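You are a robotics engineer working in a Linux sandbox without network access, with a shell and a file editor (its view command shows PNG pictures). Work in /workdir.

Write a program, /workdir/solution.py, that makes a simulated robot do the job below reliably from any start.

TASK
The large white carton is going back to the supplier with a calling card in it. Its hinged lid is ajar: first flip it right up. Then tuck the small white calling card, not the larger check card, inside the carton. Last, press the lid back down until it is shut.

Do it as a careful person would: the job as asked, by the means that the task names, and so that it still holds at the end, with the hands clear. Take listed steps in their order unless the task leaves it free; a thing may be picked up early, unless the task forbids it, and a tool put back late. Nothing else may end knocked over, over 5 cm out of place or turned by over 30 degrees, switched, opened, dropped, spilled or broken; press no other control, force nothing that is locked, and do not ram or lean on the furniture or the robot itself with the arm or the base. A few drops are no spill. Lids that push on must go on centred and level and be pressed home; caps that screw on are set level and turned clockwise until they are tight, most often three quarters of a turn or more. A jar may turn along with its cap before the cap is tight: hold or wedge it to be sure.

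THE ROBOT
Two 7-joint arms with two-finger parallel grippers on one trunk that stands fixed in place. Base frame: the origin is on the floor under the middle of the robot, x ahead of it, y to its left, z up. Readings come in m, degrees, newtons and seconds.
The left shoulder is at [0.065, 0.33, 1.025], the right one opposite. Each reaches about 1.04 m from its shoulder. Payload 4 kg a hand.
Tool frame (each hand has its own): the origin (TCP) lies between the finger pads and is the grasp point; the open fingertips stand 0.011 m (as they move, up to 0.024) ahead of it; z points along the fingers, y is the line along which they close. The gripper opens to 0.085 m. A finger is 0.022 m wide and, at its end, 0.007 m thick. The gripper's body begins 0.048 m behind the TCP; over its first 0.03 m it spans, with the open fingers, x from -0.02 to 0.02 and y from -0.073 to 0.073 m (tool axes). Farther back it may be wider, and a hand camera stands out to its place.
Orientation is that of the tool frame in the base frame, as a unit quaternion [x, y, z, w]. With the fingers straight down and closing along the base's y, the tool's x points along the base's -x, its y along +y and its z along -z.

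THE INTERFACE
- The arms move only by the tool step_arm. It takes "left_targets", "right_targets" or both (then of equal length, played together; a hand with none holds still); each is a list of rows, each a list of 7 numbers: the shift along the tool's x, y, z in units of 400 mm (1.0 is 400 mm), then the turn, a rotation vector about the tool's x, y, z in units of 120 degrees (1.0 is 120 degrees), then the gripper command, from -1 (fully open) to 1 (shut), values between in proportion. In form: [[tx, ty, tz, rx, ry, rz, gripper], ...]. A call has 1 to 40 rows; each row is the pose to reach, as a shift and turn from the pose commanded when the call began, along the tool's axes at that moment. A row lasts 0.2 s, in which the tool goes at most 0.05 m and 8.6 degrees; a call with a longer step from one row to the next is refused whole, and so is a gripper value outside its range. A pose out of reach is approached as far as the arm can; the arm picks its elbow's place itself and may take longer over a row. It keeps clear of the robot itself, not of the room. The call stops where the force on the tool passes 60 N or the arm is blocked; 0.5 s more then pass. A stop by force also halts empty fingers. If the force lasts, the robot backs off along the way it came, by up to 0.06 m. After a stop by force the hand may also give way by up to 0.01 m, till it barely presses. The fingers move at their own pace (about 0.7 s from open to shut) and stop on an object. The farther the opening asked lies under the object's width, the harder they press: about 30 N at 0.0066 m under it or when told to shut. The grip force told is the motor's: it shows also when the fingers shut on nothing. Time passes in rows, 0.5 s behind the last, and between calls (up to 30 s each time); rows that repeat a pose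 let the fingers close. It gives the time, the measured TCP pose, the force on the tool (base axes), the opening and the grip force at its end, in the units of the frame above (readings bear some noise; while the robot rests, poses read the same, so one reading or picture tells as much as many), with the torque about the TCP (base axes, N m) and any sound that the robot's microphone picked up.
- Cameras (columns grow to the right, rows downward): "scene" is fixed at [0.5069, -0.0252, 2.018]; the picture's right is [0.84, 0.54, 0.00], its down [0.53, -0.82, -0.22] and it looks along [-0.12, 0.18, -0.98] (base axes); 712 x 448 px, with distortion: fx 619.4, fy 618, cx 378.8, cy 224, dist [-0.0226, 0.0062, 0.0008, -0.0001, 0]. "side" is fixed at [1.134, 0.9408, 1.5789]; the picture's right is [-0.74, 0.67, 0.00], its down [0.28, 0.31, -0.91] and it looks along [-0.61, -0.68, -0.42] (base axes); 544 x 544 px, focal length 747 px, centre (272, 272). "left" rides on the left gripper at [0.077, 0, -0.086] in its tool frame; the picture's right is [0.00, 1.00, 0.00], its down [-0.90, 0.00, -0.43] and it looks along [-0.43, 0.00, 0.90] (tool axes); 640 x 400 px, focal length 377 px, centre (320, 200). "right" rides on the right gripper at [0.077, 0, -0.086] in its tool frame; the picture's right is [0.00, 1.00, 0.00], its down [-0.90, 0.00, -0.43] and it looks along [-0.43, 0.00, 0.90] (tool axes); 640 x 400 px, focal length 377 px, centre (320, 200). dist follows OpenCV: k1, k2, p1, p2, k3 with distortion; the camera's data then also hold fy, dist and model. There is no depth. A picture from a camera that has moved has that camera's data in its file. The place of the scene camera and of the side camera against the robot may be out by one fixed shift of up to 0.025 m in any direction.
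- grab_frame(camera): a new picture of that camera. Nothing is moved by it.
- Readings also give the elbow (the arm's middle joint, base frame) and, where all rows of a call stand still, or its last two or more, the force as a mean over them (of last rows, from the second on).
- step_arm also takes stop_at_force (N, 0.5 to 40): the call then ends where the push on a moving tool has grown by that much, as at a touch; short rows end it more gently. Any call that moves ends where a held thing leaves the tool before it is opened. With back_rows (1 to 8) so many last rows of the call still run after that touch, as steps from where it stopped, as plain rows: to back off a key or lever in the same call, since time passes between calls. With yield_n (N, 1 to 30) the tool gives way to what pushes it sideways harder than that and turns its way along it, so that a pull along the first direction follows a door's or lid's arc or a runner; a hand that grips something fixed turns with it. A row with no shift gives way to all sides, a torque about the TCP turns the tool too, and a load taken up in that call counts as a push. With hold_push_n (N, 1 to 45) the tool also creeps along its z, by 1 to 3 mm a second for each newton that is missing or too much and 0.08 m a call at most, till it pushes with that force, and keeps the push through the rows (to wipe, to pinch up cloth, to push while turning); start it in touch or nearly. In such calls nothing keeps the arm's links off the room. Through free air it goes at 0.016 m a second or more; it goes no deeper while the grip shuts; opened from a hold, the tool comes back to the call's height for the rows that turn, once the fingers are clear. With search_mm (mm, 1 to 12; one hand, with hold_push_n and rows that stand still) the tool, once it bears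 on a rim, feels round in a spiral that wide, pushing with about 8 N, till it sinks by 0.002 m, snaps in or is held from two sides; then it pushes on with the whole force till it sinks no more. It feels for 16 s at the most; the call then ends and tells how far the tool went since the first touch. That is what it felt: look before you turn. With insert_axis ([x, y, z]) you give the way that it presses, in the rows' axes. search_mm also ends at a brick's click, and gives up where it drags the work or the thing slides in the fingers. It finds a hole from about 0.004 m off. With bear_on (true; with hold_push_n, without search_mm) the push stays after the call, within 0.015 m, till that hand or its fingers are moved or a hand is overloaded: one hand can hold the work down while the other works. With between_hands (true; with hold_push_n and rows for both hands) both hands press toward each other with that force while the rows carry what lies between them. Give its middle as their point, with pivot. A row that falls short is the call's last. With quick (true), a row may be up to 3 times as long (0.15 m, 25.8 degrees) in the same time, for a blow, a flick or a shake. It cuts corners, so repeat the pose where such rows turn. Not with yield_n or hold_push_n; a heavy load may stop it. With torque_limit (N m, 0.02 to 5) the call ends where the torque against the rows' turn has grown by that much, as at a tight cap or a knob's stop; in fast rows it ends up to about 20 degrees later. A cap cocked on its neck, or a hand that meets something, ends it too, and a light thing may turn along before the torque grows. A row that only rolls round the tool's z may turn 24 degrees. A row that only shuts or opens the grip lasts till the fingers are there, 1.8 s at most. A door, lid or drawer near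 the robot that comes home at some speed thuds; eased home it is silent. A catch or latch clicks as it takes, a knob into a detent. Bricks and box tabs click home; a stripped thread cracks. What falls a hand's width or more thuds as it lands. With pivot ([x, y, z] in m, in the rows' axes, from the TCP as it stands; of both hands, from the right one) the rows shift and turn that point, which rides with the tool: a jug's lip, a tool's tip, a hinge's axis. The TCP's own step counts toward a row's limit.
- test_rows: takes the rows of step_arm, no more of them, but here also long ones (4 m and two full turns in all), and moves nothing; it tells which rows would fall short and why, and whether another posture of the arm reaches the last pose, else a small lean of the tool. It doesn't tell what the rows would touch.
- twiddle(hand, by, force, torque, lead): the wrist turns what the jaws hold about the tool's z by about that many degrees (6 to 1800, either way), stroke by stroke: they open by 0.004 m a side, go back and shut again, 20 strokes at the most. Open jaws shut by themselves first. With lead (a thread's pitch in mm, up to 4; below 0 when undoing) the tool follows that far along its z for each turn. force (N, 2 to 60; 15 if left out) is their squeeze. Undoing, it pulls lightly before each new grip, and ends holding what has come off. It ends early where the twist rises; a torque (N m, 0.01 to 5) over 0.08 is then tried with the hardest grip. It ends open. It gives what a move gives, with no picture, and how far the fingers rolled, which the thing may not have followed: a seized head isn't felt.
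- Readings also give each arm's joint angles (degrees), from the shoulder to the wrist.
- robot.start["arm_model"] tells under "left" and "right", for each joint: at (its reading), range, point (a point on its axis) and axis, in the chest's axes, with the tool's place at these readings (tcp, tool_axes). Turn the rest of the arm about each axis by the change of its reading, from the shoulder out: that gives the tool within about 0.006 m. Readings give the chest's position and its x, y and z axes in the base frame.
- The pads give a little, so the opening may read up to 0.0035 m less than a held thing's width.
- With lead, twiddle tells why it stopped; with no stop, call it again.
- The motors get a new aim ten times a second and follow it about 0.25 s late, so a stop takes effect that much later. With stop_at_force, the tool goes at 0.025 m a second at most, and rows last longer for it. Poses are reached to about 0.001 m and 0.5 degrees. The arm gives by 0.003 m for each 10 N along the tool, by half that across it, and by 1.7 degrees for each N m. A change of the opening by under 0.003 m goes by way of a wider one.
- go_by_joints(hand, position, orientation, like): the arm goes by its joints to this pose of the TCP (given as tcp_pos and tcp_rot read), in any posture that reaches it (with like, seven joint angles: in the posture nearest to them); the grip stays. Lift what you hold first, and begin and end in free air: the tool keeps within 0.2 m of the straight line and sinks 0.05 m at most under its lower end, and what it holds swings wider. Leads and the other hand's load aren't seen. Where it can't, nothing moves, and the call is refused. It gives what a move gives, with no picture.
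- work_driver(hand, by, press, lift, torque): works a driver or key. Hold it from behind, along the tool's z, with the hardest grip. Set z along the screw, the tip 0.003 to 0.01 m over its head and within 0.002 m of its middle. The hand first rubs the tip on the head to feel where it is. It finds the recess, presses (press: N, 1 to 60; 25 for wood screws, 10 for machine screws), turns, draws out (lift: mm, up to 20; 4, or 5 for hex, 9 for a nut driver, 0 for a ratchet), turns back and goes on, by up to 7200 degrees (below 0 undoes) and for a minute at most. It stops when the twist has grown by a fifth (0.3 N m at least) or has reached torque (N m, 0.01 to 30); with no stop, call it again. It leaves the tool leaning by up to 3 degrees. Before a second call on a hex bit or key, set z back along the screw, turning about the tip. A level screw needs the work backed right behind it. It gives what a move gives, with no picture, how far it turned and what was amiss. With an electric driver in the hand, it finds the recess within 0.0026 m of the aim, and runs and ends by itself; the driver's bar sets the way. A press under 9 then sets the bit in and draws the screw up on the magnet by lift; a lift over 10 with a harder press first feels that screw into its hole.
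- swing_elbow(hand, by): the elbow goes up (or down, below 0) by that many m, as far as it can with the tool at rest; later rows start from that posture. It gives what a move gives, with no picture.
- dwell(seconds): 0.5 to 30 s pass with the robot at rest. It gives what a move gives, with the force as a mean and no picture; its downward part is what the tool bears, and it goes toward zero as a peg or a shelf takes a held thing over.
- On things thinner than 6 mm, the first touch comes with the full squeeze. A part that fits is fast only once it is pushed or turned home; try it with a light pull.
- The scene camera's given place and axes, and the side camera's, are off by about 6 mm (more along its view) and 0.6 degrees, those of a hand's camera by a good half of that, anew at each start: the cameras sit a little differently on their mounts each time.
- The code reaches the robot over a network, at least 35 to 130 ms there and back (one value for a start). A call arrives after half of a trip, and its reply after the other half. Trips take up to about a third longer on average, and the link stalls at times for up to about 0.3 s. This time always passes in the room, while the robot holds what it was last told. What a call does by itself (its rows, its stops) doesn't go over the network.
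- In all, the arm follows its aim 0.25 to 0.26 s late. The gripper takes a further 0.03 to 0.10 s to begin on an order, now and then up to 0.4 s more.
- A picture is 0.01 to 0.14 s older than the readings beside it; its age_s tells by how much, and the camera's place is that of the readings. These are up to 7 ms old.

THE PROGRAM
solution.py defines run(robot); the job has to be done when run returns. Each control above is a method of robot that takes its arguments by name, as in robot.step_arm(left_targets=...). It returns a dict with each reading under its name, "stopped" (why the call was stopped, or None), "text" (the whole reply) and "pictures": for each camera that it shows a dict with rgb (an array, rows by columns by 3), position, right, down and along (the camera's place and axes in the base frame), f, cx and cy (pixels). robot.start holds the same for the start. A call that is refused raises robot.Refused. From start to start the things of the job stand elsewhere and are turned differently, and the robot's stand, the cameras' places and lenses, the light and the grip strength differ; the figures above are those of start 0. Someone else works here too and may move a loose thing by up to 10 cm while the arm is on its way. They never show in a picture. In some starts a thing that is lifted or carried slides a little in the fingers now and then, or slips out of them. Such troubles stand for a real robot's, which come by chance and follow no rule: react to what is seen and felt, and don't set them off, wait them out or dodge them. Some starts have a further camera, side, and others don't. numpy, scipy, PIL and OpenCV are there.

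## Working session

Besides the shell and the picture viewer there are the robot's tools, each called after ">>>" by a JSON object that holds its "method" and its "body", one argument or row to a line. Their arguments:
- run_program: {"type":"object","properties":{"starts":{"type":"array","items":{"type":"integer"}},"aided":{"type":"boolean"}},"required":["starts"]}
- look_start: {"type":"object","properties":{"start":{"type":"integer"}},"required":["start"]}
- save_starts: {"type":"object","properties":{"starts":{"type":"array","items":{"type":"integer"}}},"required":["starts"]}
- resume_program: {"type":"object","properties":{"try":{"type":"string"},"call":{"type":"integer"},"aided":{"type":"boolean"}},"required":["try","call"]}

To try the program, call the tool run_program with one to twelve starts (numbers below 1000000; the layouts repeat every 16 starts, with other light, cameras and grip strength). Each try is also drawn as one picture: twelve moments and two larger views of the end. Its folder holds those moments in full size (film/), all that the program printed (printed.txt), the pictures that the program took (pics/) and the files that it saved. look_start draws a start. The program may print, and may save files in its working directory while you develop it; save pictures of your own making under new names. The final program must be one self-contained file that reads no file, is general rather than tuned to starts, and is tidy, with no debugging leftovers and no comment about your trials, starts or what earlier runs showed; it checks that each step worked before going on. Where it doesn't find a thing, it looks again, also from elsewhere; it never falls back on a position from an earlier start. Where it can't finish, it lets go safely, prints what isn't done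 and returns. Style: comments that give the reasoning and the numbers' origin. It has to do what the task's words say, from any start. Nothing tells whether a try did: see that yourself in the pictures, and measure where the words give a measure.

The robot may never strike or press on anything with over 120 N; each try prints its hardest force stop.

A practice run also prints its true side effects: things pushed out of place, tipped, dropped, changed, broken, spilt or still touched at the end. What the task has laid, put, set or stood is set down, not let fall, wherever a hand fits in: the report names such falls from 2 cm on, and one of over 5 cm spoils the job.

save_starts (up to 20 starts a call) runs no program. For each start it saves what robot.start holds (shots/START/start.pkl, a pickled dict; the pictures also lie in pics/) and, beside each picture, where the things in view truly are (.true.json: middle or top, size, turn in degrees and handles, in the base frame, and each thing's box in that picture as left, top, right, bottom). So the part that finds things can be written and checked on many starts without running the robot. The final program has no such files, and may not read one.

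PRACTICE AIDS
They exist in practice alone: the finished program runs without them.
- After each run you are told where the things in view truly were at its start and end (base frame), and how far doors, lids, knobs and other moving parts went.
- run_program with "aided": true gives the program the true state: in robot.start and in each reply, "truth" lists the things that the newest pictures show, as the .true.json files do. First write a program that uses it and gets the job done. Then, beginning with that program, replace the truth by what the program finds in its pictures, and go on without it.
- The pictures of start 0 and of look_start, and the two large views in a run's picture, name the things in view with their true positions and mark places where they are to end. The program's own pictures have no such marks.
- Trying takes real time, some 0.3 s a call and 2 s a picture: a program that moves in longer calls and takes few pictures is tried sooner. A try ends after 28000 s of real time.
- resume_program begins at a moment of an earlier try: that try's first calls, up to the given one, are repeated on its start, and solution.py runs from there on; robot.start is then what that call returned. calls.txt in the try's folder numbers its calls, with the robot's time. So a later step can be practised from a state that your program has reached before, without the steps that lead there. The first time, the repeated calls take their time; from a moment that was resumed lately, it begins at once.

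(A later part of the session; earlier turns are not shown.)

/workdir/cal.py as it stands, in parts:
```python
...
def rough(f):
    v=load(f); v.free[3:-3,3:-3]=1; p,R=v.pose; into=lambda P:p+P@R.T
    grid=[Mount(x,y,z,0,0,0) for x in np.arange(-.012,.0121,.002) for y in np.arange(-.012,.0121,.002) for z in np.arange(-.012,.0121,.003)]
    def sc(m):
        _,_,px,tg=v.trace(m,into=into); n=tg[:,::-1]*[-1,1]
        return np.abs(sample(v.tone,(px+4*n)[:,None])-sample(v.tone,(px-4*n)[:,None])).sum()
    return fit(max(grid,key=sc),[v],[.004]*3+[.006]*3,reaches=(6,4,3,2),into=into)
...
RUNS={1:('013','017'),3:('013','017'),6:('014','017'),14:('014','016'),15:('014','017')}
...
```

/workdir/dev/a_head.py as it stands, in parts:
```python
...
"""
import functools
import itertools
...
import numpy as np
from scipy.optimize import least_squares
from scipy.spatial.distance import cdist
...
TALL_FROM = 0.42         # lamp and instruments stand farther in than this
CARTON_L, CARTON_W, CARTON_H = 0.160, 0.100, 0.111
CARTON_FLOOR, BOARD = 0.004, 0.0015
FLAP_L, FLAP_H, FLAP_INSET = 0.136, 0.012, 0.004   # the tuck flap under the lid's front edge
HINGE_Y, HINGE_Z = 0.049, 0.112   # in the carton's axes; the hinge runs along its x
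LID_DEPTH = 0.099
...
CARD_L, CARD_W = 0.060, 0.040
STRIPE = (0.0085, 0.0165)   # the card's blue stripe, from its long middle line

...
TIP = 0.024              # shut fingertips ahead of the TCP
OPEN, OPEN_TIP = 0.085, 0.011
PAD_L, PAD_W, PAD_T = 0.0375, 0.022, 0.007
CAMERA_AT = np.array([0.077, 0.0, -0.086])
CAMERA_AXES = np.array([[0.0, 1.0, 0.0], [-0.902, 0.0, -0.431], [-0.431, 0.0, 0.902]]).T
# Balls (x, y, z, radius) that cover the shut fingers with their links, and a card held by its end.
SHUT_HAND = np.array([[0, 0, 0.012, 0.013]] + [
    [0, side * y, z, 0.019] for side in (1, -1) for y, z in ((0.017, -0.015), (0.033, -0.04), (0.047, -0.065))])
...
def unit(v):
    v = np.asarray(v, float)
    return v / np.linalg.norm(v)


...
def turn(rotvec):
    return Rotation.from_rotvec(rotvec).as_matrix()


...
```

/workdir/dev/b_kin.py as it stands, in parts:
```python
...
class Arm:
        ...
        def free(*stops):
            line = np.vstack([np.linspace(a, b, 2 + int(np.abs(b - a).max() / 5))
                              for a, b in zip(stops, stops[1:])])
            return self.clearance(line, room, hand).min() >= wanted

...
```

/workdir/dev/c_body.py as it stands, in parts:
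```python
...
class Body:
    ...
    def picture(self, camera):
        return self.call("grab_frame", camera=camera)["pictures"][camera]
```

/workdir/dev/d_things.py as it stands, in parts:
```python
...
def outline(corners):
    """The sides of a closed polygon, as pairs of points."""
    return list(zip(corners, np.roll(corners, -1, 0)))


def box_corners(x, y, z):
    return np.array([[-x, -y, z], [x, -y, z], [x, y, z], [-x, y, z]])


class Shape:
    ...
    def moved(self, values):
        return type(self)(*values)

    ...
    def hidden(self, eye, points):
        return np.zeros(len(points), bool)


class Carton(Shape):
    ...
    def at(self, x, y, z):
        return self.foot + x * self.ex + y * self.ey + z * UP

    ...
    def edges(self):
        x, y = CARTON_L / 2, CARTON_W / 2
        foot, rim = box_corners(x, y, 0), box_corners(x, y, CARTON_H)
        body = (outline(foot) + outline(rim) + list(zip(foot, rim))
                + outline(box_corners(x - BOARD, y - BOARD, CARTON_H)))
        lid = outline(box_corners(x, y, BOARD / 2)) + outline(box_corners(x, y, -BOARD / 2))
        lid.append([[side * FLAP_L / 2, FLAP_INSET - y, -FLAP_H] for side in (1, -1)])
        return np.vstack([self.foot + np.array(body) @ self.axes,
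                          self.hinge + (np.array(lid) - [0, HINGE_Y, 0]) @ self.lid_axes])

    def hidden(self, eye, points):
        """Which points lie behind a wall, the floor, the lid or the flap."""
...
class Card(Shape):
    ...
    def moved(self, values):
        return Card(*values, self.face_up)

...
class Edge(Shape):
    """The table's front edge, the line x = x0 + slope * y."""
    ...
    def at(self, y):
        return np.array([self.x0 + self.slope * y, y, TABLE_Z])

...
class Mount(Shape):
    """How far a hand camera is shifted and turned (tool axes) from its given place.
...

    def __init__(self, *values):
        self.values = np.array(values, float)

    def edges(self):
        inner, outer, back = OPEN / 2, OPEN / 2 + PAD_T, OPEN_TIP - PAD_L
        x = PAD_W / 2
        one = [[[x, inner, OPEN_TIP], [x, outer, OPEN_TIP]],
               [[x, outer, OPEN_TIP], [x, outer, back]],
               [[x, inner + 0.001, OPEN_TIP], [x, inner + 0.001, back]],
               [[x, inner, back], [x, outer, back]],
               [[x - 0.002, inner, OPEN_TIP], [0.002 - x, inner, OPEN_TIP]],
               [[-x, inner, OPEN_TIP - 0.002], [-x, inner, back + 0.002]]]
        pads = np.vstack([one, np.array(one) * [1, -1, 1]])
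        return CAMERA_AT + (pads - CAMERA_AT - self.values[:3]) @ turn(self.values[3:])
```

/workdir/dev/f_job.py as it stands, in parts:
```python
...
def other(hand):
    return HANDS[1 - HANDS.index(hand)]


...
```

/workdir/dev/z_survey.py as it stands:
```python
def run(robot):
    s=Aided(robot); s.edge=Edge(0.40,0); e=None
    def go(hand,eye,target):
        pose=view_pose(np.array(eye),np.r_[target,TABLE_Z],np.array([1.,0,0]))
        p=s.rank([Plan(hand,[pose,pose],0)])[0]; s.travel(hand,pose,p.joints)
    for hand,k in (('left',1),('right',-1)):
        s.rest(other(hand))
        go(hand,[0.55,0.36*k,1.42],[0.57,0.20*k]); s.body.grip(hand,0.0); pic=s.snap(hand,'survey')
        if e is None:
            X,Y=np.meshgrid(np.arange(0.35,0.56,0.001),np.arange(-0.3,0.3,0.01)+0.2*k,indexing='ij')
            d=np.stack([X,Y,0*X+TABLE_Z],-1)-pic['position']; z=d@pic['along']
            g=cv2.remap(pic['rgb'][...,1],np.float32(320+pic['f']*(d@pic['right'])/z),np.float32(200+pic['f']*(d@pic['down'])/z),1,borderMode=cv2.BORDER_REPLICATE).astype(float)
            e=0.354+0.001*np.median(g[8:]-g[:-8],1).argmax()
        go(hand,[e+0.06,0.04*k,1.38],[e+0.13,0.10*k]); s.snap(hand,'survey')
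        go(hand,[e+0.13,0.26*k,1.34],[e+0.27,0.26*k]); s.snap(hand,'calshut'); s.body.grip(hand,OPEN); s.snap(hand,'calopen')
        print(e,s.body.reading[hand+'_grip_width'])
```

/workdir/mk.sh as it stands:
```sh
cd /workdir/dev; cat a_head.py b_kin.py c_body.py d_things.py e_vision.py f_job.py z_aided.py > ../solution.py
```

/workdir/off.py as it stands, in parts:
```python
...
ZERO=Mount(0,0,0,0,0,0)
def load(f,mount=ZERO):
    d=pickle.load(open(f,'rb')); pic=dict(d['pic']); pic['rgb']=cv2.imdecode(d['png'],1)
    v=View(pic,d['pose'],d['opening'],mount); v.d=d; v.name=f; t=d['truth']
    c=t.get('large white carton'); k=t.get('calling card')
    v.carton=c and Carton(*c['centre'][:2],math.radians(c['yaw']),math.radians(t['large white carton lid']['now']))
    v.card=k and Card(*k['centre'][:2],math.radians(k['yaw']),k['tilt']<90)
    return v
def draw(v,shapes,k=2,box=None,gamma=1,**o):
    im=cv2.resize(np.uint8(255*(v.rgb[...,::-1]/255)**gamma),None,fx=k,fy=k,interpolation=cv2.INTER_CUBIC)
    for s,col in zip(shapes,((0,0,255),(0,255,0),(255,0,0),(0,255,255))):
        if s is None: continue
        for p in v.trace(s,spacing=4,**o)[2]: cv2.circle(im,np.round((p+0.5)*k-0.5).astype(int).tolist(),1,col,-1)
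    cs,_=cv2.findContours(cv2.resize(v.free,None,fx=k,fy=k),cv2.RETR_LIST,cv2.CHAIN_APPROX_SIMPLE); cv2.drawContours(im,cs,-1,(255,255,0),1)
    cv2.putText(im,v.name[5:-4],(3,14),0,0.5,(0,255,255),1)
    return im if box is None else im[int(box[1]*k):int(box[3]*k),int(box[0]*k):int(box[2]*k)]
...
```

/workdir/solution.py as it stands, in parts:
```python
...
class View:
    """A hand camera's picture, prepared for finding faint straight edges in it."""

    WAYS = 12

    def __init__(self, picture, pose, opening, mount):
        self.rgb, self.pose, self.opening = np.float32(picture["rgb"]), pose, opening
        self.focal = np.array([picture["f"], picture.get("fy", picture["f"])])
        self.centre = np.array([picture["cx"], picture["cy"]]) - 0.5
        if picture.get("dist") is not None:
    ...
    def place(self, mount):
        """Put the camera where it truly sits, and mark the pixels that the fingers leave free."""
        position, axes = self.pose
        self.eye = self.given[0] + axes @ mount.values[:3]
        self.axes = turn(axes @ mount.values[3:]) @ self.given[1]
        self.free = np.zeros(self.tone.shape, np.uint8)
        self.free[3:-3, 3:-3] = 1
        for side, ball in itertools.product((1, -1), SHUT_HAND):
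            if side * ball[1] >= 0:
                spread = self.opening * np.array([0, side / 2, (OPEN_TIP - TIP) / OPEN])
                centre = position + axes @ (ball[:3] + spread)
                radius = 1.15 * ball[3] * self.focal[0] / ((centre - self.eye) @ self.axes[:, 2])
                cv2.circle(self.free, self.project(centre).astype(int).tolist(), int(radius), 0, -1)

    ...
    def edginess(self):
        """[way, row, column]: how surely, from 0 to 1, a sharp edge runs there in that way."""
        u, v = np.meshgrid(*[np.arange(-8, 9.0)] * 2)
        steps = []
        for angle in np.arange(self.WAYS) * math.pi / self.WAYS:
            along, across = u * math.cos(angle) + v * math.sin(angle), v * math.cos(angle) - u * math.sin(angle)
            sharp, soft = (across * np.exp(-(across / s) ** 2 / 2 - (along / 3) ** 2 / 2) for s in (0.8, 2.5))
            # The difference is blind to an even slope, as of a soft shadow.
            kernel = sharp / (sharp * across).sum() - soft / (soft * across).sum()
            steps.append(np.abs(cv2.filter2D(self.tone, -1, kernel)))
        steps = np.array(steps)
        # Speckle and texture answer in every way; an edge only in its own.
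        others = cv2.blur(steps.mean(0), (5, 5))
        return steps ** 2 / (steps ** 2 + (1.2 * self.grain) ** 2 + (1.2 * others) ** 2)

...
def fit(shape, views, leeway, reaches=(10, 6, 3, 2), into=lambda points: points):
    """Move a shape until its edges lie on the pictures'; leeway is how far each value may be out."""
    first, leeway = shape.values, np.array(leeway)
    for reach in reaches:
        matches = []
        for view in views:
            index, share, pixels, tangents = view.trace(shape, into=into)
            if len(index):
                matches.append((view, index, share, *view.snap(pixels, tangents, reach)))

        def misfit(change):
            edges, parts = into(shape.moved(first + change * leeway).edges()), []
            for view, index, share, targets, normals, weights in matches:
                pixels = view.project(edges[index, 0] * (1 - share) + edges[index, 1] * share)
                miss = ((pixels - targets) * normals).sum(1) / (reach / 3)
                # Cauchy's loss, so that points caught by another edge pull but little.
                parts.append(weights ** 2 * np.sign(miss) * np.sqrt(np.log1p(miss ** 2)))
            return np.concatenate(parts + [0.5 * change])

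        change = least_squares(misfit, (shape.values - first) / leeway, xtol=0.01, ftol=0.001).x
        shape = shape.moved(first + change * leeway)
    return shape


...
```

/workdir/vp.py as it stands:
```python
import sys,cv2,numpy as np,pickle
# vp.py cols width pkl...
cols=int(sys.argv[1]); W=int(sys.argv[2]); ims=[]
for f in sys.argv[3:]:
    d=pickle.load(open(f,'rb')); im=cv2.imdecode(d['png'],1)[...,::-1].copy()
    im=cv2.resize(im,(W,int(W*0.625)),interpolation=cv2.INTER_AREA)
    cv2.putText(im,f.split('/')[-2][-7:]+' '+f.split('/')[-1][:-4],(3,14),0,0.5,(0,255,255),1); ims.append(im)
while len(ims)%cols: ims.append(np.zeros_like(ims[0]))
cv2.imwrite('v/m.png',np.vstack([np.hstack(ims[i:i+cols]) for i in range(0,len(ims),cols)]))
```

View /workdir/v/m.png

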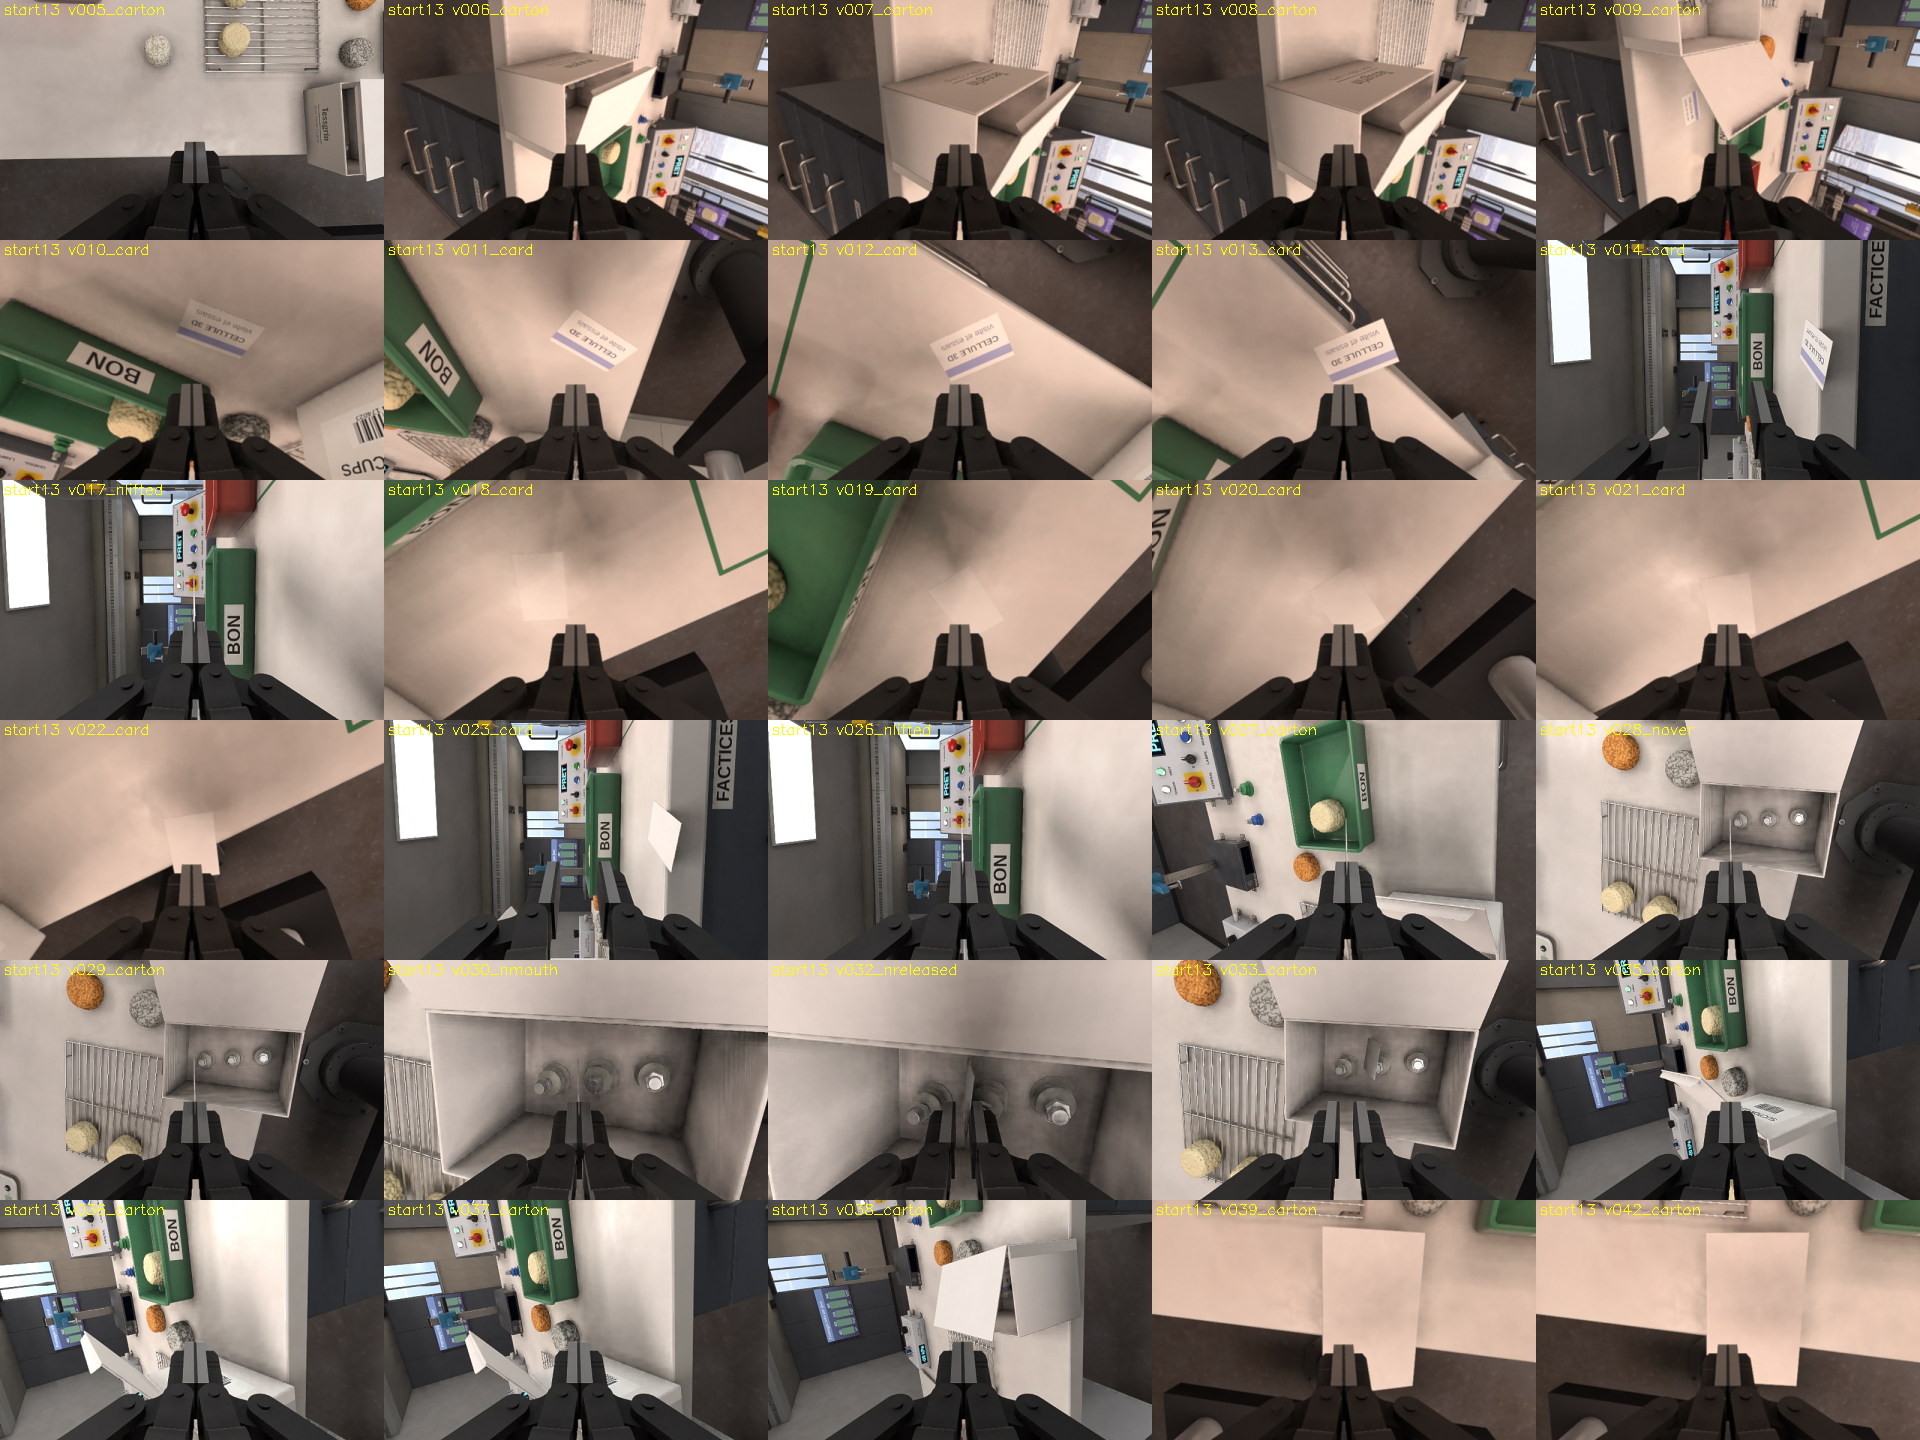

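```bash
cd /workdir; python - <<'E'
import re
p='dev/a_head.py'; s=open(p).read()
s=s.replace('''CARTON_L, CARTON_W, CARTON_H = 0.160, 0.100, 0.111
CARTON_FLOOR, BOARD = 0.004, 0.0015
FLAP_L, FLAP_H, FLAP_INSET = 0.136, 0.012, 0.004   # the tuck flap under the lid's front edge
HINGE_Y, HINGE_Z = 0.049, 0.112 ''','''CARTON_L, CARTON_W, CARTON_H = 0.160, 0.0995, 0.1114
CARTON_FLOOR, BOARD = 0.004, 0.001
FLAP_L, FLAP_H, FLAP_INSET = 0.136, 0.010, 0.0013   # the tuck flap under the lid's front edge
HINGE_Y, HINGE_Z = 0.049, 0.1122 ''').replace('(0.0085, 0.0165)','(0.008, 0.016)')
s=s.replace('PAD_L, PAD_W, PAD_T = 0.0375, 0.022, 0.007\n','')
s=s.replace('''# Balls (x, y, z, radius) that cover the shut''','''# The straight edges of an open finger's pad, as the hand's own camera sees them.
PAD_EDGES = np.array([
    [[0.0098, 0.0427, 0.0098], [0.0098, 0.0495, 0.0098]], [[0.011, 0.0495, 0.007], [0.011, 0.0495, -0.0259]],
    [[0.011, 0.0442, 0.007], [0.011, 0.0442, -0.0259]], [[0.011, 0.0442, -0.0259], [0.011, 0.0495, -0.0259]],
    [[0.007, 0.0427, 0.0113], [-0.0066, 0.0427, 0.0113]], [[-0.0106, 0.0427, 0.007], [-0.0106, 0.0427, -0.024]]])
# Balls (x, y, z, radius) that cover the shut''')
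open(p,'w').write(s)
p='dev/d_things.py'; s=open(p).read()
i=s.index('        inner, outer, back = OPEN'); j=s.index('        return CAMERA_AT + (pads')
s=s[:i]+'        pads = np.vstack([PAD_EDGES, PAD_EDGES * [1, -1, 1]])\n'+s[j:]
s=s.replace('''        body = (outline(foot) + outline(rim) + list(zip(foot, rim))
                + outline(box_corners(x - BOARD, y - BOARD, CARTON_H)))
        lid = outline(box_corners(x, y, BOARD / 2)) + outline(box_corners(x, y, -BOARD / 2))
        lid.append([[side * FLAP_L / 2, FLAP_INSET - y, -FLAP_H] for side in (1, -1)])
''','''        body = outline(foot) + outline(rim) + list(zip(foot, rim))
        lid = outline(box_corners(x, y, 0))
        lid.append([[side * FLAP_L / 2, FLAP_INSET - y, -FLAP_H] for side in (1, -1)])
''')
open(p,'w').write(s)
E
sh mk.sh; cat > t.py <<'E'
from cal import *
M=pickle.load(open('mounts.pkl','rb'))
for st,(a,b) in RUNS.items():
    for hand,n in(('left',4),('right',8)):
        t=time.time(); m0=rough(f'runs/{b}_start{st}/v00{n}_calopen.pkl'); t=time.time()-t
        m=Mount(*M[st,hand]); 
        def err(m0,d):
            P=CAMERA_AT+d*unit(np.array([-0.3,0,0.9]))
            f=lambda m: CAMERA_AT+m.values[:3]+turn(m.values[3:])@(P-CAMERA_AT)
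            return (f(m0)-f(m))*1000
        print(st,hand,(m0.values-m.values)*1000,err(m0,.12),err(m0,.2),err(m0,.45),'uncal',err(ZERO,.2),round(t,1))
E
python t.py
```

```text
1 left [ 0.138 -0.472  0.011  2.416 -1.271 -5.735] [-0.008 -0.53  -0.038] [-0.106 -0.569 -0.07 ] [-0.41  -0.69  -0.172] uncal [ 2.181 -2.75  -9.307] 0.2
1 right [-0.232  0.211 -0.233  1.821  3.356  0.676] [ 0.15  -0.023 -0.108] [ 0.404 -0.179 -0.025] [ 1.2   -0.667  0.236] uncal [-6.627  0.53   3.185] 0.2
3 left [-0.262  0.358 -0.297  3.553  3.665  1.156] [ 0.156 -0.089 -0.158] [ 0.434 -0.388 -0.066] [ 1.305 -1.321  0.223] uncal [ 2.729  3.081 -3.079] 0.2
3 right [ 0.09   0.235  0.104 -0.821 -0.328  2.493] [0.053 0.235 0.092] [0.028 0.235 0.084] [-0.05   0.234  0.059] uncal [-6.343  1.767 -0.891] 0.2
6 left [-0.122  0.607  0.522  6.794  1.279  0.754] [ 0.025 -0.195  0.571] [ 0.122 -0.73   0.604] [ 0.427 -2.401  0.707] uncal [-2.608  2.904  3.647] 0.2
6 right [ 0.043  0.256  0.082  3.162 -0.781  0.388] [-0.047 -0.119  0.055] [-0.107 -0.368  0.037] [-0.294 -1.148 -0.018] uncal [ 3.886 -2.449 -4.932] 0.2
14 left [ 0.206  0.449 -0.067  2.907 -0.928  2.423] [ 0.1    0.026 -0.102] [ 0.029 -0.257 -0.125] [-0.191 -1.139 -0.198] uncal [1.072 1.987 8.108] 0.2
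14 right [-0.193  0.039 -0.063  3.086  3.42  -1.754] [ 0.195 -0.244  0.068] [ 0.454 -0.433  0.156] [ 1.264 -1.023  0.429] uncal [ 2.571 -2.263 -3.735] 0.2
15 left [-0.309  0.769  0.217  2.259  0.226  3.88 ] [-0.284  0.364  0.226] [-0.267  0.095  0.232] [-0.215 -0.748  0.251] uncal [-1.631  2.417  6.701] 0.2
15 right [ 0.169  0.352  0.125  1.616 -2.964  2.541] [-0.169  0.073  0.015] [-0.395 -0.113 -0.059] [-1.1   -0.695 -0.288] uncal [ 3.731  1.124 -7.723] 0.2
```

```bash
cd /workdir; cat > dev/e_vision.py <<'E'


# --------------------------------------------------------------------------- seeing

def sample(image, pixels):
    pixels = np.asarray(pixels, np.float32)
    flat = cv2.remap(image, pixels.reshape(len(pixels), -1, 2), None, cv2.INTER_LINEAR,
                     borderMode=cv2.BORDER_REPLICATE)
    return flat.reshape(pixels.shape[:-1] + image.shape[2:])


class View:
    """A hand camera's picture, prepared for finding faint straight edges in it."""

    WAYS = 12

    def __init__(self, picture, pose, opening, mount):
        self.rgb, self.pose, self.opening = np.float32(picture["rgb"]), pose, opening
        self.focal = np.array([picture["f"], picture.get("fy", picture["f"])])
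        self.centre = np.array([picture["cx"], picture["cy"]]) - 0.5
        if picture.get("dist") is not None:
            lens = np.column_stack([np.eye(3)[:, :2] * self.focal, [*self.centre, 1]])
            self.rgb = cv2.undistort(self.rgb, lens, np.array(picture["dist"], float))
        self.given = (np.array(picture["position"]),
                      np.column_stack([picture[k] for k in ("right", "down", "along")]))
        # In the logarithm, an edge is as strong in the shade as in the light.
        self.tone = cv2.GaussianBlur(np.log(self.rgb.mean(2) + 15), (0, 0), 0.7)
        lit = self.tone >= np.median(self.tone)
        self.grain = max(np.median(np.abs(np.gradient(self.tone, axis=0))[lit]), 0.0012)
        self.place(mount)

    def place(self, mount):
        """Put the camera where it truly sits, and mark the pixels that the fingers leave free."""
        position, axes = self.pose
        self.eye = self.given[0] + axes @ mount.values[:3]
        self.axes = turn(axes @ mount.values[3:]) @ self.given[1]
        self.free, self.hints = np.zeros(self.tone.shape, np.uint8), {}
        self.free[3:-3, 3:-3] = 1
        for side, ball in itertools.product((1, -1), SHUT_HAND):
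            if side * ball[1] >= 0:
                spread = self.opening * np.array([0, side / 2, (OPEN_TIP - TIP) / OPEN])
                centre = position + axes @ (ball[:3] + spread)
                radius = 1.15 * ball[3] * self.focal[0] / ((centre - self.eye) @ self.axes[:, 2])
                cv2.circle(self.free, self.project(centre).astype(int).tolist(), int(radius) + 4, 0, -1)

    def of_fingers(self):
        """The same picture in the tool's axes, from the given place, with nothing masked."""
        view, (position, axes) = copy.copy(self), self.pose
        view.eye, view.axes = axes.T @ (self.given[0] - position), axes.T @ self.given[1]
        view.free = np.pad(np.ones_like(self.free)[3:-3, 3:-3], 3)
        return view

    def project(self, points):
        local = (points - self.eye) @ self.axes
        return self.centre + self.focal * local[..., :2] / np.maximum(local[..., 2:], 0.001)

    def cell(self, pixels):
        """Rows and columns of the pixels; those outside go to the picture's masked border."""
        height, width = self.tone.shape
        return (np.clip(pixels[..., 1] + 0.5, 0, height - 1).astype(int),
                np.clip(pixels[..., 0] + 0.5, 0, width - 1).astype(int))

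    def shows(self, pixels):
        return self.free[self.cell(pixels)] > 0

    @functools.cached_property
    def edginess(self):
        """[way, row, column]: how surely, from 0 to 1, a sharp edge runs there in that way."""
        u, v = np.meshgrid(*[np.arange(-11, 12.0)] * 2)
        steps = []
        for angle in np.arange(self.WAYS) * math.pi / self.WAYS:
            cos, sin = math.cos(angle), math.sin(angle)
            along, across = u * cos + v * sin, v * cos - u * sin
            sharp, soft = (across * np.exp(-(across / s) ** 2 / 2 - (along / 4.5) ** 2 / 2) for s in (1.0, 3.0))
            # The difference is blind to an even slope, as of a soft shadow.
            kernel = sharp / (sharp * across).sum() - soft / (soft * across).sum()
            steps.append(np.abs(cv2.filter2D(self.tone, -1, kernel)))
        steps = np.array(steps)
        # Speckle and texture answer in every way; an edge only in its own.
        others = cv2.blur(steps.mean(0), (5, 5))
        return steps ** 2 / (steps ** 2 + (0.9 * self.grain) ** 2 + (1.2 * others) ** 2)

    def hint(self, slack):
        """[way, row, column]: how much an edge expected within slack pixels speaks for a guess."""
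        if slack not in self.hints:
            disc = cv2.getStructuringElement(cv2.MORPH_ELLIPSE, (2 * slack + 1,) * 2)
            near = np.array([cv2.dilate(way * self.free, disc) for way in self.edginess])
            # Where edges abound, as on the wire rack, finding one says little.
            self.hints[slack] = (near - cv2.blur(near.mean(0), (25, 25)) - 0.08) * self.free
        return self.hints[slack]

    def way(self, tangents):
        return np.round(np.arctan2(tangents[:, 1], tangents[:, 0]) * self.WAYS / math.pi).astype(int) % self.WAYS

    def trace(self, shape, spacing=6, anywhere=False):
        """Points, every so many pixels, on those edges of a shape that face the camera."""
        edges = shape.edges()
        lengths = np.linalg.norm(np.diff(self.project(edges), axis=1)[:, 0], axis=1)
        counts = np.minimum(lengths // spacing, 60).astype(int)
        edge = np.repeat(np.arange(len(edges)), counts)
        share = ((np.arange(len(edge)) - (np.cumsum(counts) - counts)[edge] + 1) / (counts[edge] + 1))[:, None]
        run = edges[edge, 1] - edges[edge, 0]
        points = edges[edge, 0] + share * run
        pixels = self.project(points)
        tangents = self.project(points + 0.001 * run) - pixels
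        tangents /= np.linalg.norm(tangents, axis=1, keepdims=True) + 1e-12
        seen = (self.shows(pixels) | anywhere) & ~shape.hidden(self.eye, points)
        return Trace(*(a[seen] for a in (edge, share, points, pixels, tangents, tangents[:, ::-1] * [-1, 1])))

    def snap(self, trace, reach):
        """The nearest clear edge across each traced point: its pixel, and how clear it is."""
        offsets = np.arange(-reach - 2, reach + 2.1, 0.5)
        grid = (trace.pixels[:, None, None] + offsets[:, None, None] * trace.normals[:, None, None]
                + np.arange(-4.5, 5, 1.5)[:, None] * trace.tangents[:, None, None])
        slopes = np.gradient(sample(self.tone, grid), 0.5, axis=1)
        strength = np.abs(slopes.mean(2))
        clarity = strength / (strength + 1.5 * self.grain + slopes.std(2))
        mid = strength[:, 1:-1]
        peak = (mid > strength[:, :-2]) & (mid >= strength[:, 2:]) & (np.abs(offsets[1:-1]) <= reach)
        merit = peak * clarity[:, 1:-1] ** 2 * np.exp(-(offsets[1:-1] / reach) ** 2)
        rows, best = np.arange(len(grid)), merit.argmax(1) + 1
        before, top, after = (strength[rows, best + k] for k in (-1, 0, 1))
        offset = offsets[best] + 0.25 * np.clip((after - before) / (2 * top - before - after + 1e-9), -1, 1)
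        return trace.pixels + offset[:, None] * trace.normals, clarity[rows, best] * (merit.max(1) > 0)


Trace = collections.namedtuple("Trace", "edge share points pixels tangents normals")


def evidence(shape, views, slack, spacing=8, shifts=np.zeros((1, 3))):
    """How much the pictures speak for a shape, at each of some shifts from where it is."""
    total = np.zeros(len(shifts))
    for view in views:
        trace = view.trace(shape, spacing, anywhere=True)
        cells = view.cell(view.project(trace.points + shifts[:, None]))
        total += spacing * view.hint(slack)[(view.way(trace.tangents), *cells)].sum(1)
    return total


def search(shape, views, xs, ys, yaws, slack, count):
    """The likeliest few of the shape's places on a grid, no two alike."""
    scores = np.zeros((len(yaws), len(xs), len(ys)))
    # Within a tile of the grid, the same edges face the camera.
    tiles = [np.array_split(np.arange(len(a)), math.ceil(np.ptp(a) / 0.13)) for a in (xs, ys)]
    for i, j in itertools.product(*tiles):
        places = np.stack(np.meshgrid(xs[i], ys[j], 0.0, indexing="ij"), -1).reshape(-1, 3)
        middle = places.mean(0)
        for k, yaw in enumerate(yaws):
            guess = shape.moved([*middle[:2], yaw, *shape.values[3:]])
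            scores[k][np.ix_(i, j)] = evidence(guess, views, slack, 4 + 2 * slack, places - middle).reshape(len(i), -1)
    peaks = np.argwhere(scores == maximum_filter(scores, 5))
    peaks = peaks[np.argsort(-scores[tuple(peaks.T)])[:count]]
    return [shape.moved([xs[i], ys[j], yaws[k], *shape.values[3:]]) for k, i, j in peaks]


def fit(shape, views, leeway, reaches=(10, 6, 3, 2)):
    """Move a shape until its edges lie on the pictures'; leeway is how far each value may be out."""
    first, leeway = shape.values, np.array(leeway)
    for reach in reaches:
        traces = [(view, view.trace(shape)) for view in views]
        matches = [(view, trace, *view.snap(trace, reach)) for view, trace in traces if len(trace.edge)]

        def misfit(change):
            edges, parts = shape.moved(first + change * leeway).edges(), []
            for view, trace, targets, clarity in matches:
                pixels = view.project(edges[trace.edge, 0] * (1 - trace.share) + edges[trace.edge, 1] * trace.share)
                miss = ((pixels - targets) * trace.normals).sum(1) / (reach / 3)
                # Cauchy's loss, so that points caught by another edge pull but little.
                parts.append(clarity ** 2 * np.sign(miss) * np.sqrt(np.log1p(miss ** 2)))
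            return np.concatenate(parts + [0.5 * change])

        change = least_squares(misfit, (shape.values - first) / leeway, xtol=0.01, ftol=0.001).x
        shape = shape.moved(first + change * leeway)
    return shape


def support(shape, views):
    """For each edge of a shape, the length in pixels that shows, and that found in the pictures."""
    shown, found = np.zeros((2, len(shape.edges())))
    for view in views:
        trace = view.trace(shape, 4)
        cells = view.cell(trace.pixels + np.array([-1, 0, 1])[:, None, None] * trace.normals)
        np.add.at(shown, trace.edge, 4)
        np.add.at(found, trace.edge, 4 * (view.edginess[(view.way(trace.tangents), *cells)].max(0) > 0.4))
    return shown, found


def contrast(shape, view, width):
    """At each traced point, how much brighter the picture is on one side than on the other."""
    trace = view.trace(shape)
    one, two = (view.tone[view.cell(trace.pixels + k * trace.normals)] for k in (width, -width))
    return np.abs(one - two)


def find_mount(views):
    """How the camera sits, from the open finger pads in its pictures; None if they are not made out."""
    views = [view.of_fingers() for view in views]
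    steps = np.arange(-0.014, 0.0141, 0.002)
    guesses = [Mount(x, y, z, 0, 0, 0) for x, y, z in itertools.product(steps, steps, 1.5 * steps[2:-2])]
    mount = max(guesses, key=lambda guess: sum(contrast(guess, view, 4).sum() for view in views))
    mount = fit(mount, views, [0.004] * 3 + [0.006] * 3, reaches=(6, 4, 3, 2))
    shown, found = support(mount, views)
    return mount if found.sum() > 0.7 * shown.sum() else None


def find_edge(views):
    """The table's front edge, where the pale top ends against the dark floor; None if unseen."""
    def step(edge):
        steps = np.concatenate([contrast(edge, view, 4) for view in views])
        return np.minimum(steps, 0.5).sum() / (len(steps) + 30)

    guesses = [Edge(x, slope) for x in np.arange(0.3, 0.62, 0.005) for slope in np.arange(-0.12, 0.121, 0.02)]
    edge = fit(max(guesses, key=step), views, [0.01, 0.03])
    return edge if step(edge) > 0.25 else None
E
sed -i 's/^import functools/import collections\nimport copy\nimport functools/; s/^from scipy.optimize/from scipy.ndimage import maximum_filter\nfrom scipy.optimize/' dev/a_head.py
sh mk.sh
sed -i 's/for p in v.trace(s,spacing=4,\*\*o)\[2\]/for p in v.trace(s,spacing=4).pixels/' off.py
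cat > t.py <<'E'
from off import *
M={}
for r in ['016_start14']+[f'017_start{s}' for s in (1,3,6,15,16,18,20,21)]:
    st=int(r[9:]); vs=[]
    for hand,n in(('left',4),('right',8)):
        t=time.time(); v=load(f'runs/{r}/v00{n}_calopen.pkl'); m=find_mount([v]); M[st,hand]=m.values
        s,f=support(m,[v.of_fingers()]); print(st,hand,m.values*1000,round(f.sum()/s.sum(),2),round(time.time()-t,1),v.grain)
        vs+=[load(f'runs/{r}/v00{k}_survey.pkl',m) for k in (n-3,n-2)]
    t=time.time(); e=find_edge(vs); print('  edge',e.values*1000,[find_edge([v]).values*1000 for v in vs[:1]],round(time.time()-t,1))
pickle.dump(M,open('padmounts.pkl','wb'))
E
python t.py
```

```text
14 left [ 0.231 -2.396 -7.815 -1.049 -6.69   0.763] 1.0 0.5 0.0015478134
14 right [-1.276  2.873  4.161  4.361 -4.118  3.158] 1.0 0.5 0.0019481182
  edge [400.663   0.45 ] [array([399.828,   1.873])] 0.6
1 left [-2.309  3.157  9.214  2.96   0.251  6.483] 1.0 0.5 0.0013182163
1 right [ 5.85  -0.33  -3.592  3.655  6.131 -5.213] 1.0 0.5 0.0012
  edge [500.422  -0.186] [array([499.884,   1.13 ])] 0.6
3 left [-3.423 -3.6    2.636 -1.216  6.023  1.633] 1.0 0.5 0.0018303394
3 right [ 5.623 -1.303  0.738  2.304  3.805 -3.236] 0.99 0.5 0.0019365549
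  edge [450.679   0.362] [array([451.067,  -0.524])] 0.6
6 left [ 2.489 -3.172 -3.128  1.903  1.223  1.791] 0.99 0.5 0.0015590191
6 right [-3.073  0.505  5.286 -6.651 -4.956 -4.813] 1.0 0.5 0.0018942356
  edge [450.978   0.149] [array([451.318,   1.182])] 0.6
15 left [ 1.294 -2.319 -6.487 -0.126  0.264  0.399] 0.99 0.5 0.0013868809
15 right [-5.41  -0.882  7.236  1.833  6.777  0.052] 1.0 0.5 0.0015718937
  edge [500.599   1.117] [array([500.587,   1.079])] 0.6
16 left [ 5.129  3.597  0.545 -3.019 -0.532 -0.577] 0.99 0.5 0.0016798973
16 right [-6.355 -0.781  0.199  1.563 -3.312  1.265] 0.99 0.5 0.001801014
  edge [399.53   0.5 ] [array([399.705,   2.411])] 0.6
18 left [-0.542 -1.424  6.835  0.741  2.461  7.74 ] 0.99 0.5 0.0014848709
18 right [-1.061 -0.737  5.363 -1.154  5.931 -7.652] 0.99 0.5 0.001865387
  edge [449.84   -0.108] [array([449.624,   0.006])] 0.6
20 left [-0.134  0.772  9.264  1.395 -1.929 -0.057] 0.99 0.5 0.0013053417
20 right [ 1.727 -0.35   2.926  1.042  0.521 -2.418] 1.0 0.5 0.0015888214
  edge [450.326  -0.683] [array([450.598,  -1.124])] 0.6
21 left [ 2.742  1.953  1.44   1.525  2.552 -0.689] 1.0 0.5 0.0014185905Traceback (most recent call last):
  File "/workdir/t.py", line 6, in <module>
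    t=time.time(); v=load(f'runs/{r}/v00{n}_calopen.pkl'); m=find_mount([v]); M[st,hand]=m.values
                                                                                         ^^^^^^^^
AttributeError: 'NoneType' object has no attribute 'values'
```

```bash
cd /workdir; python vp.py 3 640 runs/017_start21/v00[3-8]*.pkl
```

```text
(no output)
```

View /workdir/v/m.png

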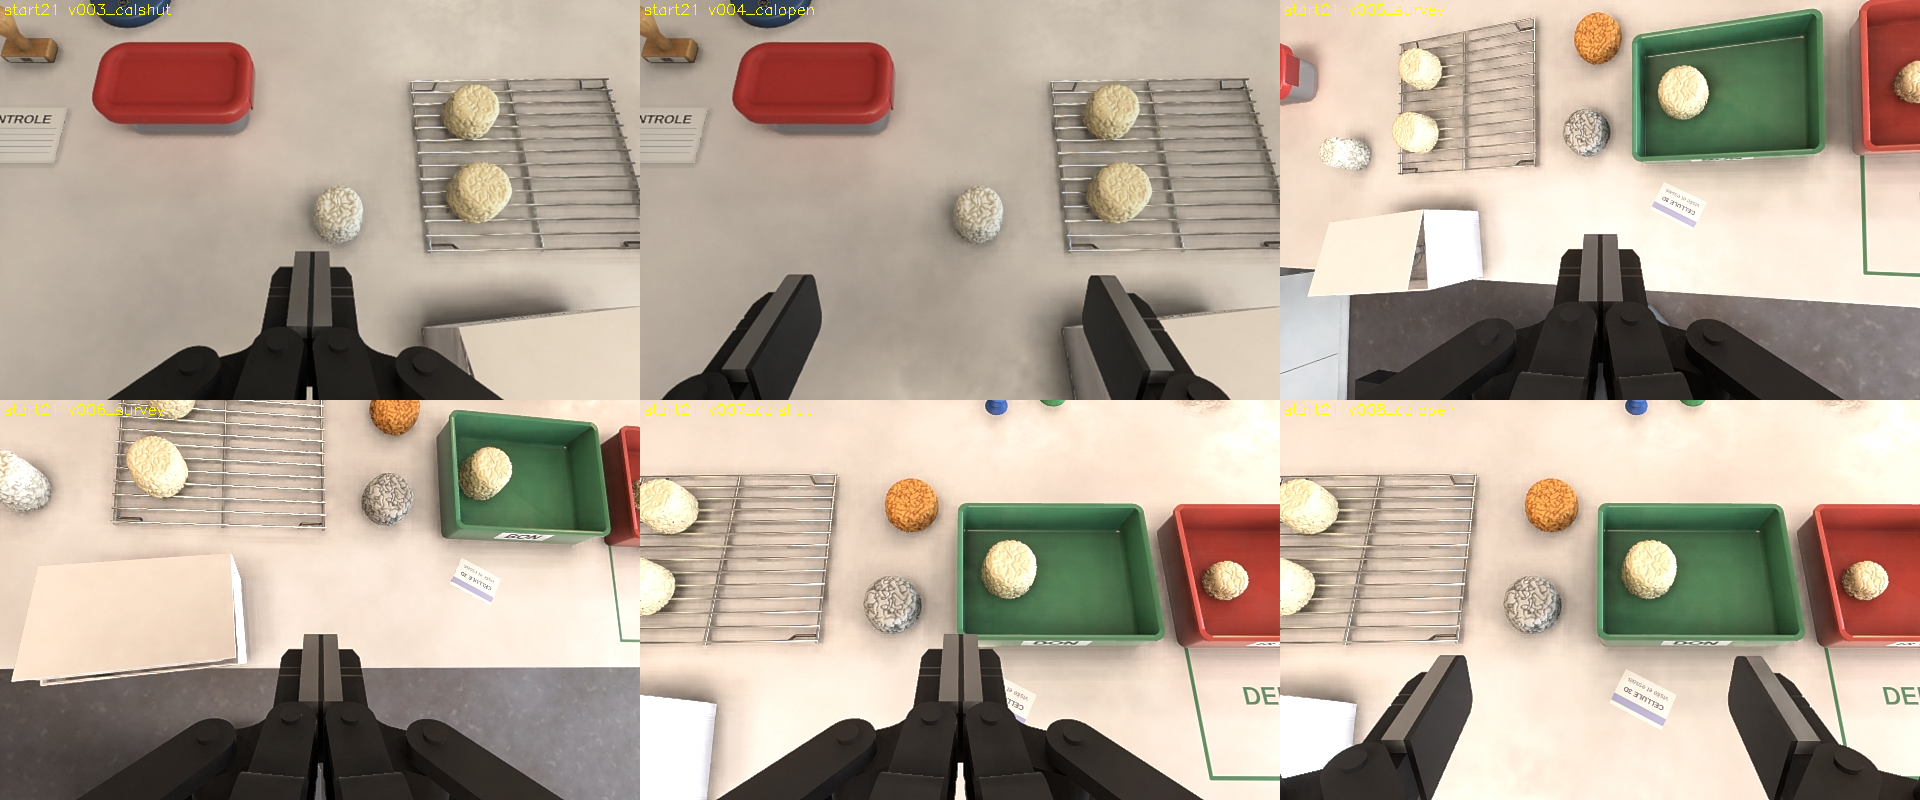

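```bash
cd /workdir; python - <<'E'
p='dev/e_vision.py'; s=open(p).read()
i=s.index("    steps = np.arange(-0.014"); j=s.index("def find_edge")
s=s[:i]+'''    steps = np.arange(-0.015, 0.0151, 0.001)
    shifts = np.array(list(itertools.product(steps, steps, steps[::2])))
    best = shifts[evidence(Mount(), views, 2, shifts=-shifts).argmax()]
    mount = fit(Mount(*best), views, [0.004] * 3 + [0.006] * 3, reaches=(5, 4, 3, 2))
    shown, found = support(mount, views)
    return mount if found.sum() > 0.85 * shown.sum() else None


'''+s[j:]
open(p,'w').write(s)
p='dev/d_things.py'; s=open(p).read()
s=s.replace('''    def __init__(self, *values):
        self.values = np.array(values, float)
''','''    def __init__(self, x=0.0, y=0.0, z=0.0, rx=0.0, ry=0.0, rz=0.0):
        self.values = np.array([x, y, z, rx, ry, rz])
''')
open(p,'w').write(s)
E
sh mk.sh; python t.py
```

```text
14 left [ 0.232 -2.393 -7.815 -1.02  -6.716  0.765] 1.0 0.4 0.0015478134
14 right [-1.272  2.835  4.16   4.39  -4.163  2.75 ] 1.0 0.3 0.0019481182
  edge [400.681   0.341] [array([399.816,   1.861])] 0.6
1 left [-2.305  3.151  9.216  2.938  0.195  6.427] 1.0 0.3 0.0013182163
1 right [ 5.847 -0.338 -3.594  3.605  6.16  -5.257] 1.0 0.3 0.0012
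  edge [500.415  -0.225] [array([499.864,   1.12 ])] 0.6
3 left [-3.426 -3.596  2.633 -1.18   6.062  1.645] 1.0 0.3 0.0018303394
3 right [ 5.626 -1.291  0.742  2.35   3.746 -3.156] 0.99 0.3 0.0019365549
  edge [450.675   0.397] [array([451.089,  -0.546])] 0.6
6 left [ 2.483 -3.17  -3.123  1.916  1.288  1.797] 0.99 0.3 0.0015590191
6 right [-3.074  0.509  5.284 -6.635 -4.919 -4.793] 1.0 0.3 0.0018942356
  edge [451.005   0.168] [array([451.357,   1.153])] 0.6
15 left [ 1.289 -2.319 -6.492 -0.123  0.317  0.398] 0.99 0.3 0.0013868809
15 right [-5.411 -0.883  7.236  1.831  6.793  0.051] 1.0 0.3 0.0015718937
  edge [500.613   1.127] [array([500.613,   1.06 ])] 0.6
16 left [ 5.13   3.599  0.546 -3.005 -0.541 -0.57 ] 0.99 0.3 0.0016798973
16 right [-6.363 -0.792  0.191  1.519 -3.214  1.189] 0.99 0.3 0.001801014
  edge [399.541   0.479] [array([399.704,   2.406])] 0.6
18 left [-0.545 -1.411  6.831  0.805  2.526  7.834] 0.99 0.3 0.0014848709
18 right [-1.06  -0.741  5.361 -1.173  5.934 -7.678] 0.99 0.3 0.001865387
  edge [449.855  -0.084] [array([449.657,   0.01 ])] 0.6
20 left [-0.133  0.758  9.263  1.335 -1.932 -0.16 ] 0.99 0.3 0.0013053417
20 right [ 1.729 -0.358  2.928  1.004  0.499 -2.47 ] 1.0 0.3 0.0015888214
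  edge [450.32   -0.699] [array([450.601,  -1.16 ])] 0.6
21 left [ 2.745  1.951  1.443  1.52   2.512 -0.715] 1.0 0.3 0.0014185905
21 right [-0.94  -1.162 -2.514  0.31   1.378 -2.376] 1.0 0.3 0.0012Traceback (most recent call last):
  File "/workdir/t.py", line 9, in <module>
    t=time.time(); e=find_edge(vs); print('  edge',e.values*1000,[find_edge([v]).values*1000 for v in vs[:1]],round(time.time()-t,1))
                                                                  ^^^^^^^^^^^^^^^^^^^^^
AttributeError: 'NoneType' object has no attribute 'values'
```

```bash
cd /workdir; python vp.py 3 640 runs/017_start{21,20,18,15}/v001*.pkl runs/016_start14/v001*.pkl runs/017_start21/v002*.pkl
```

```text
(no output)
```

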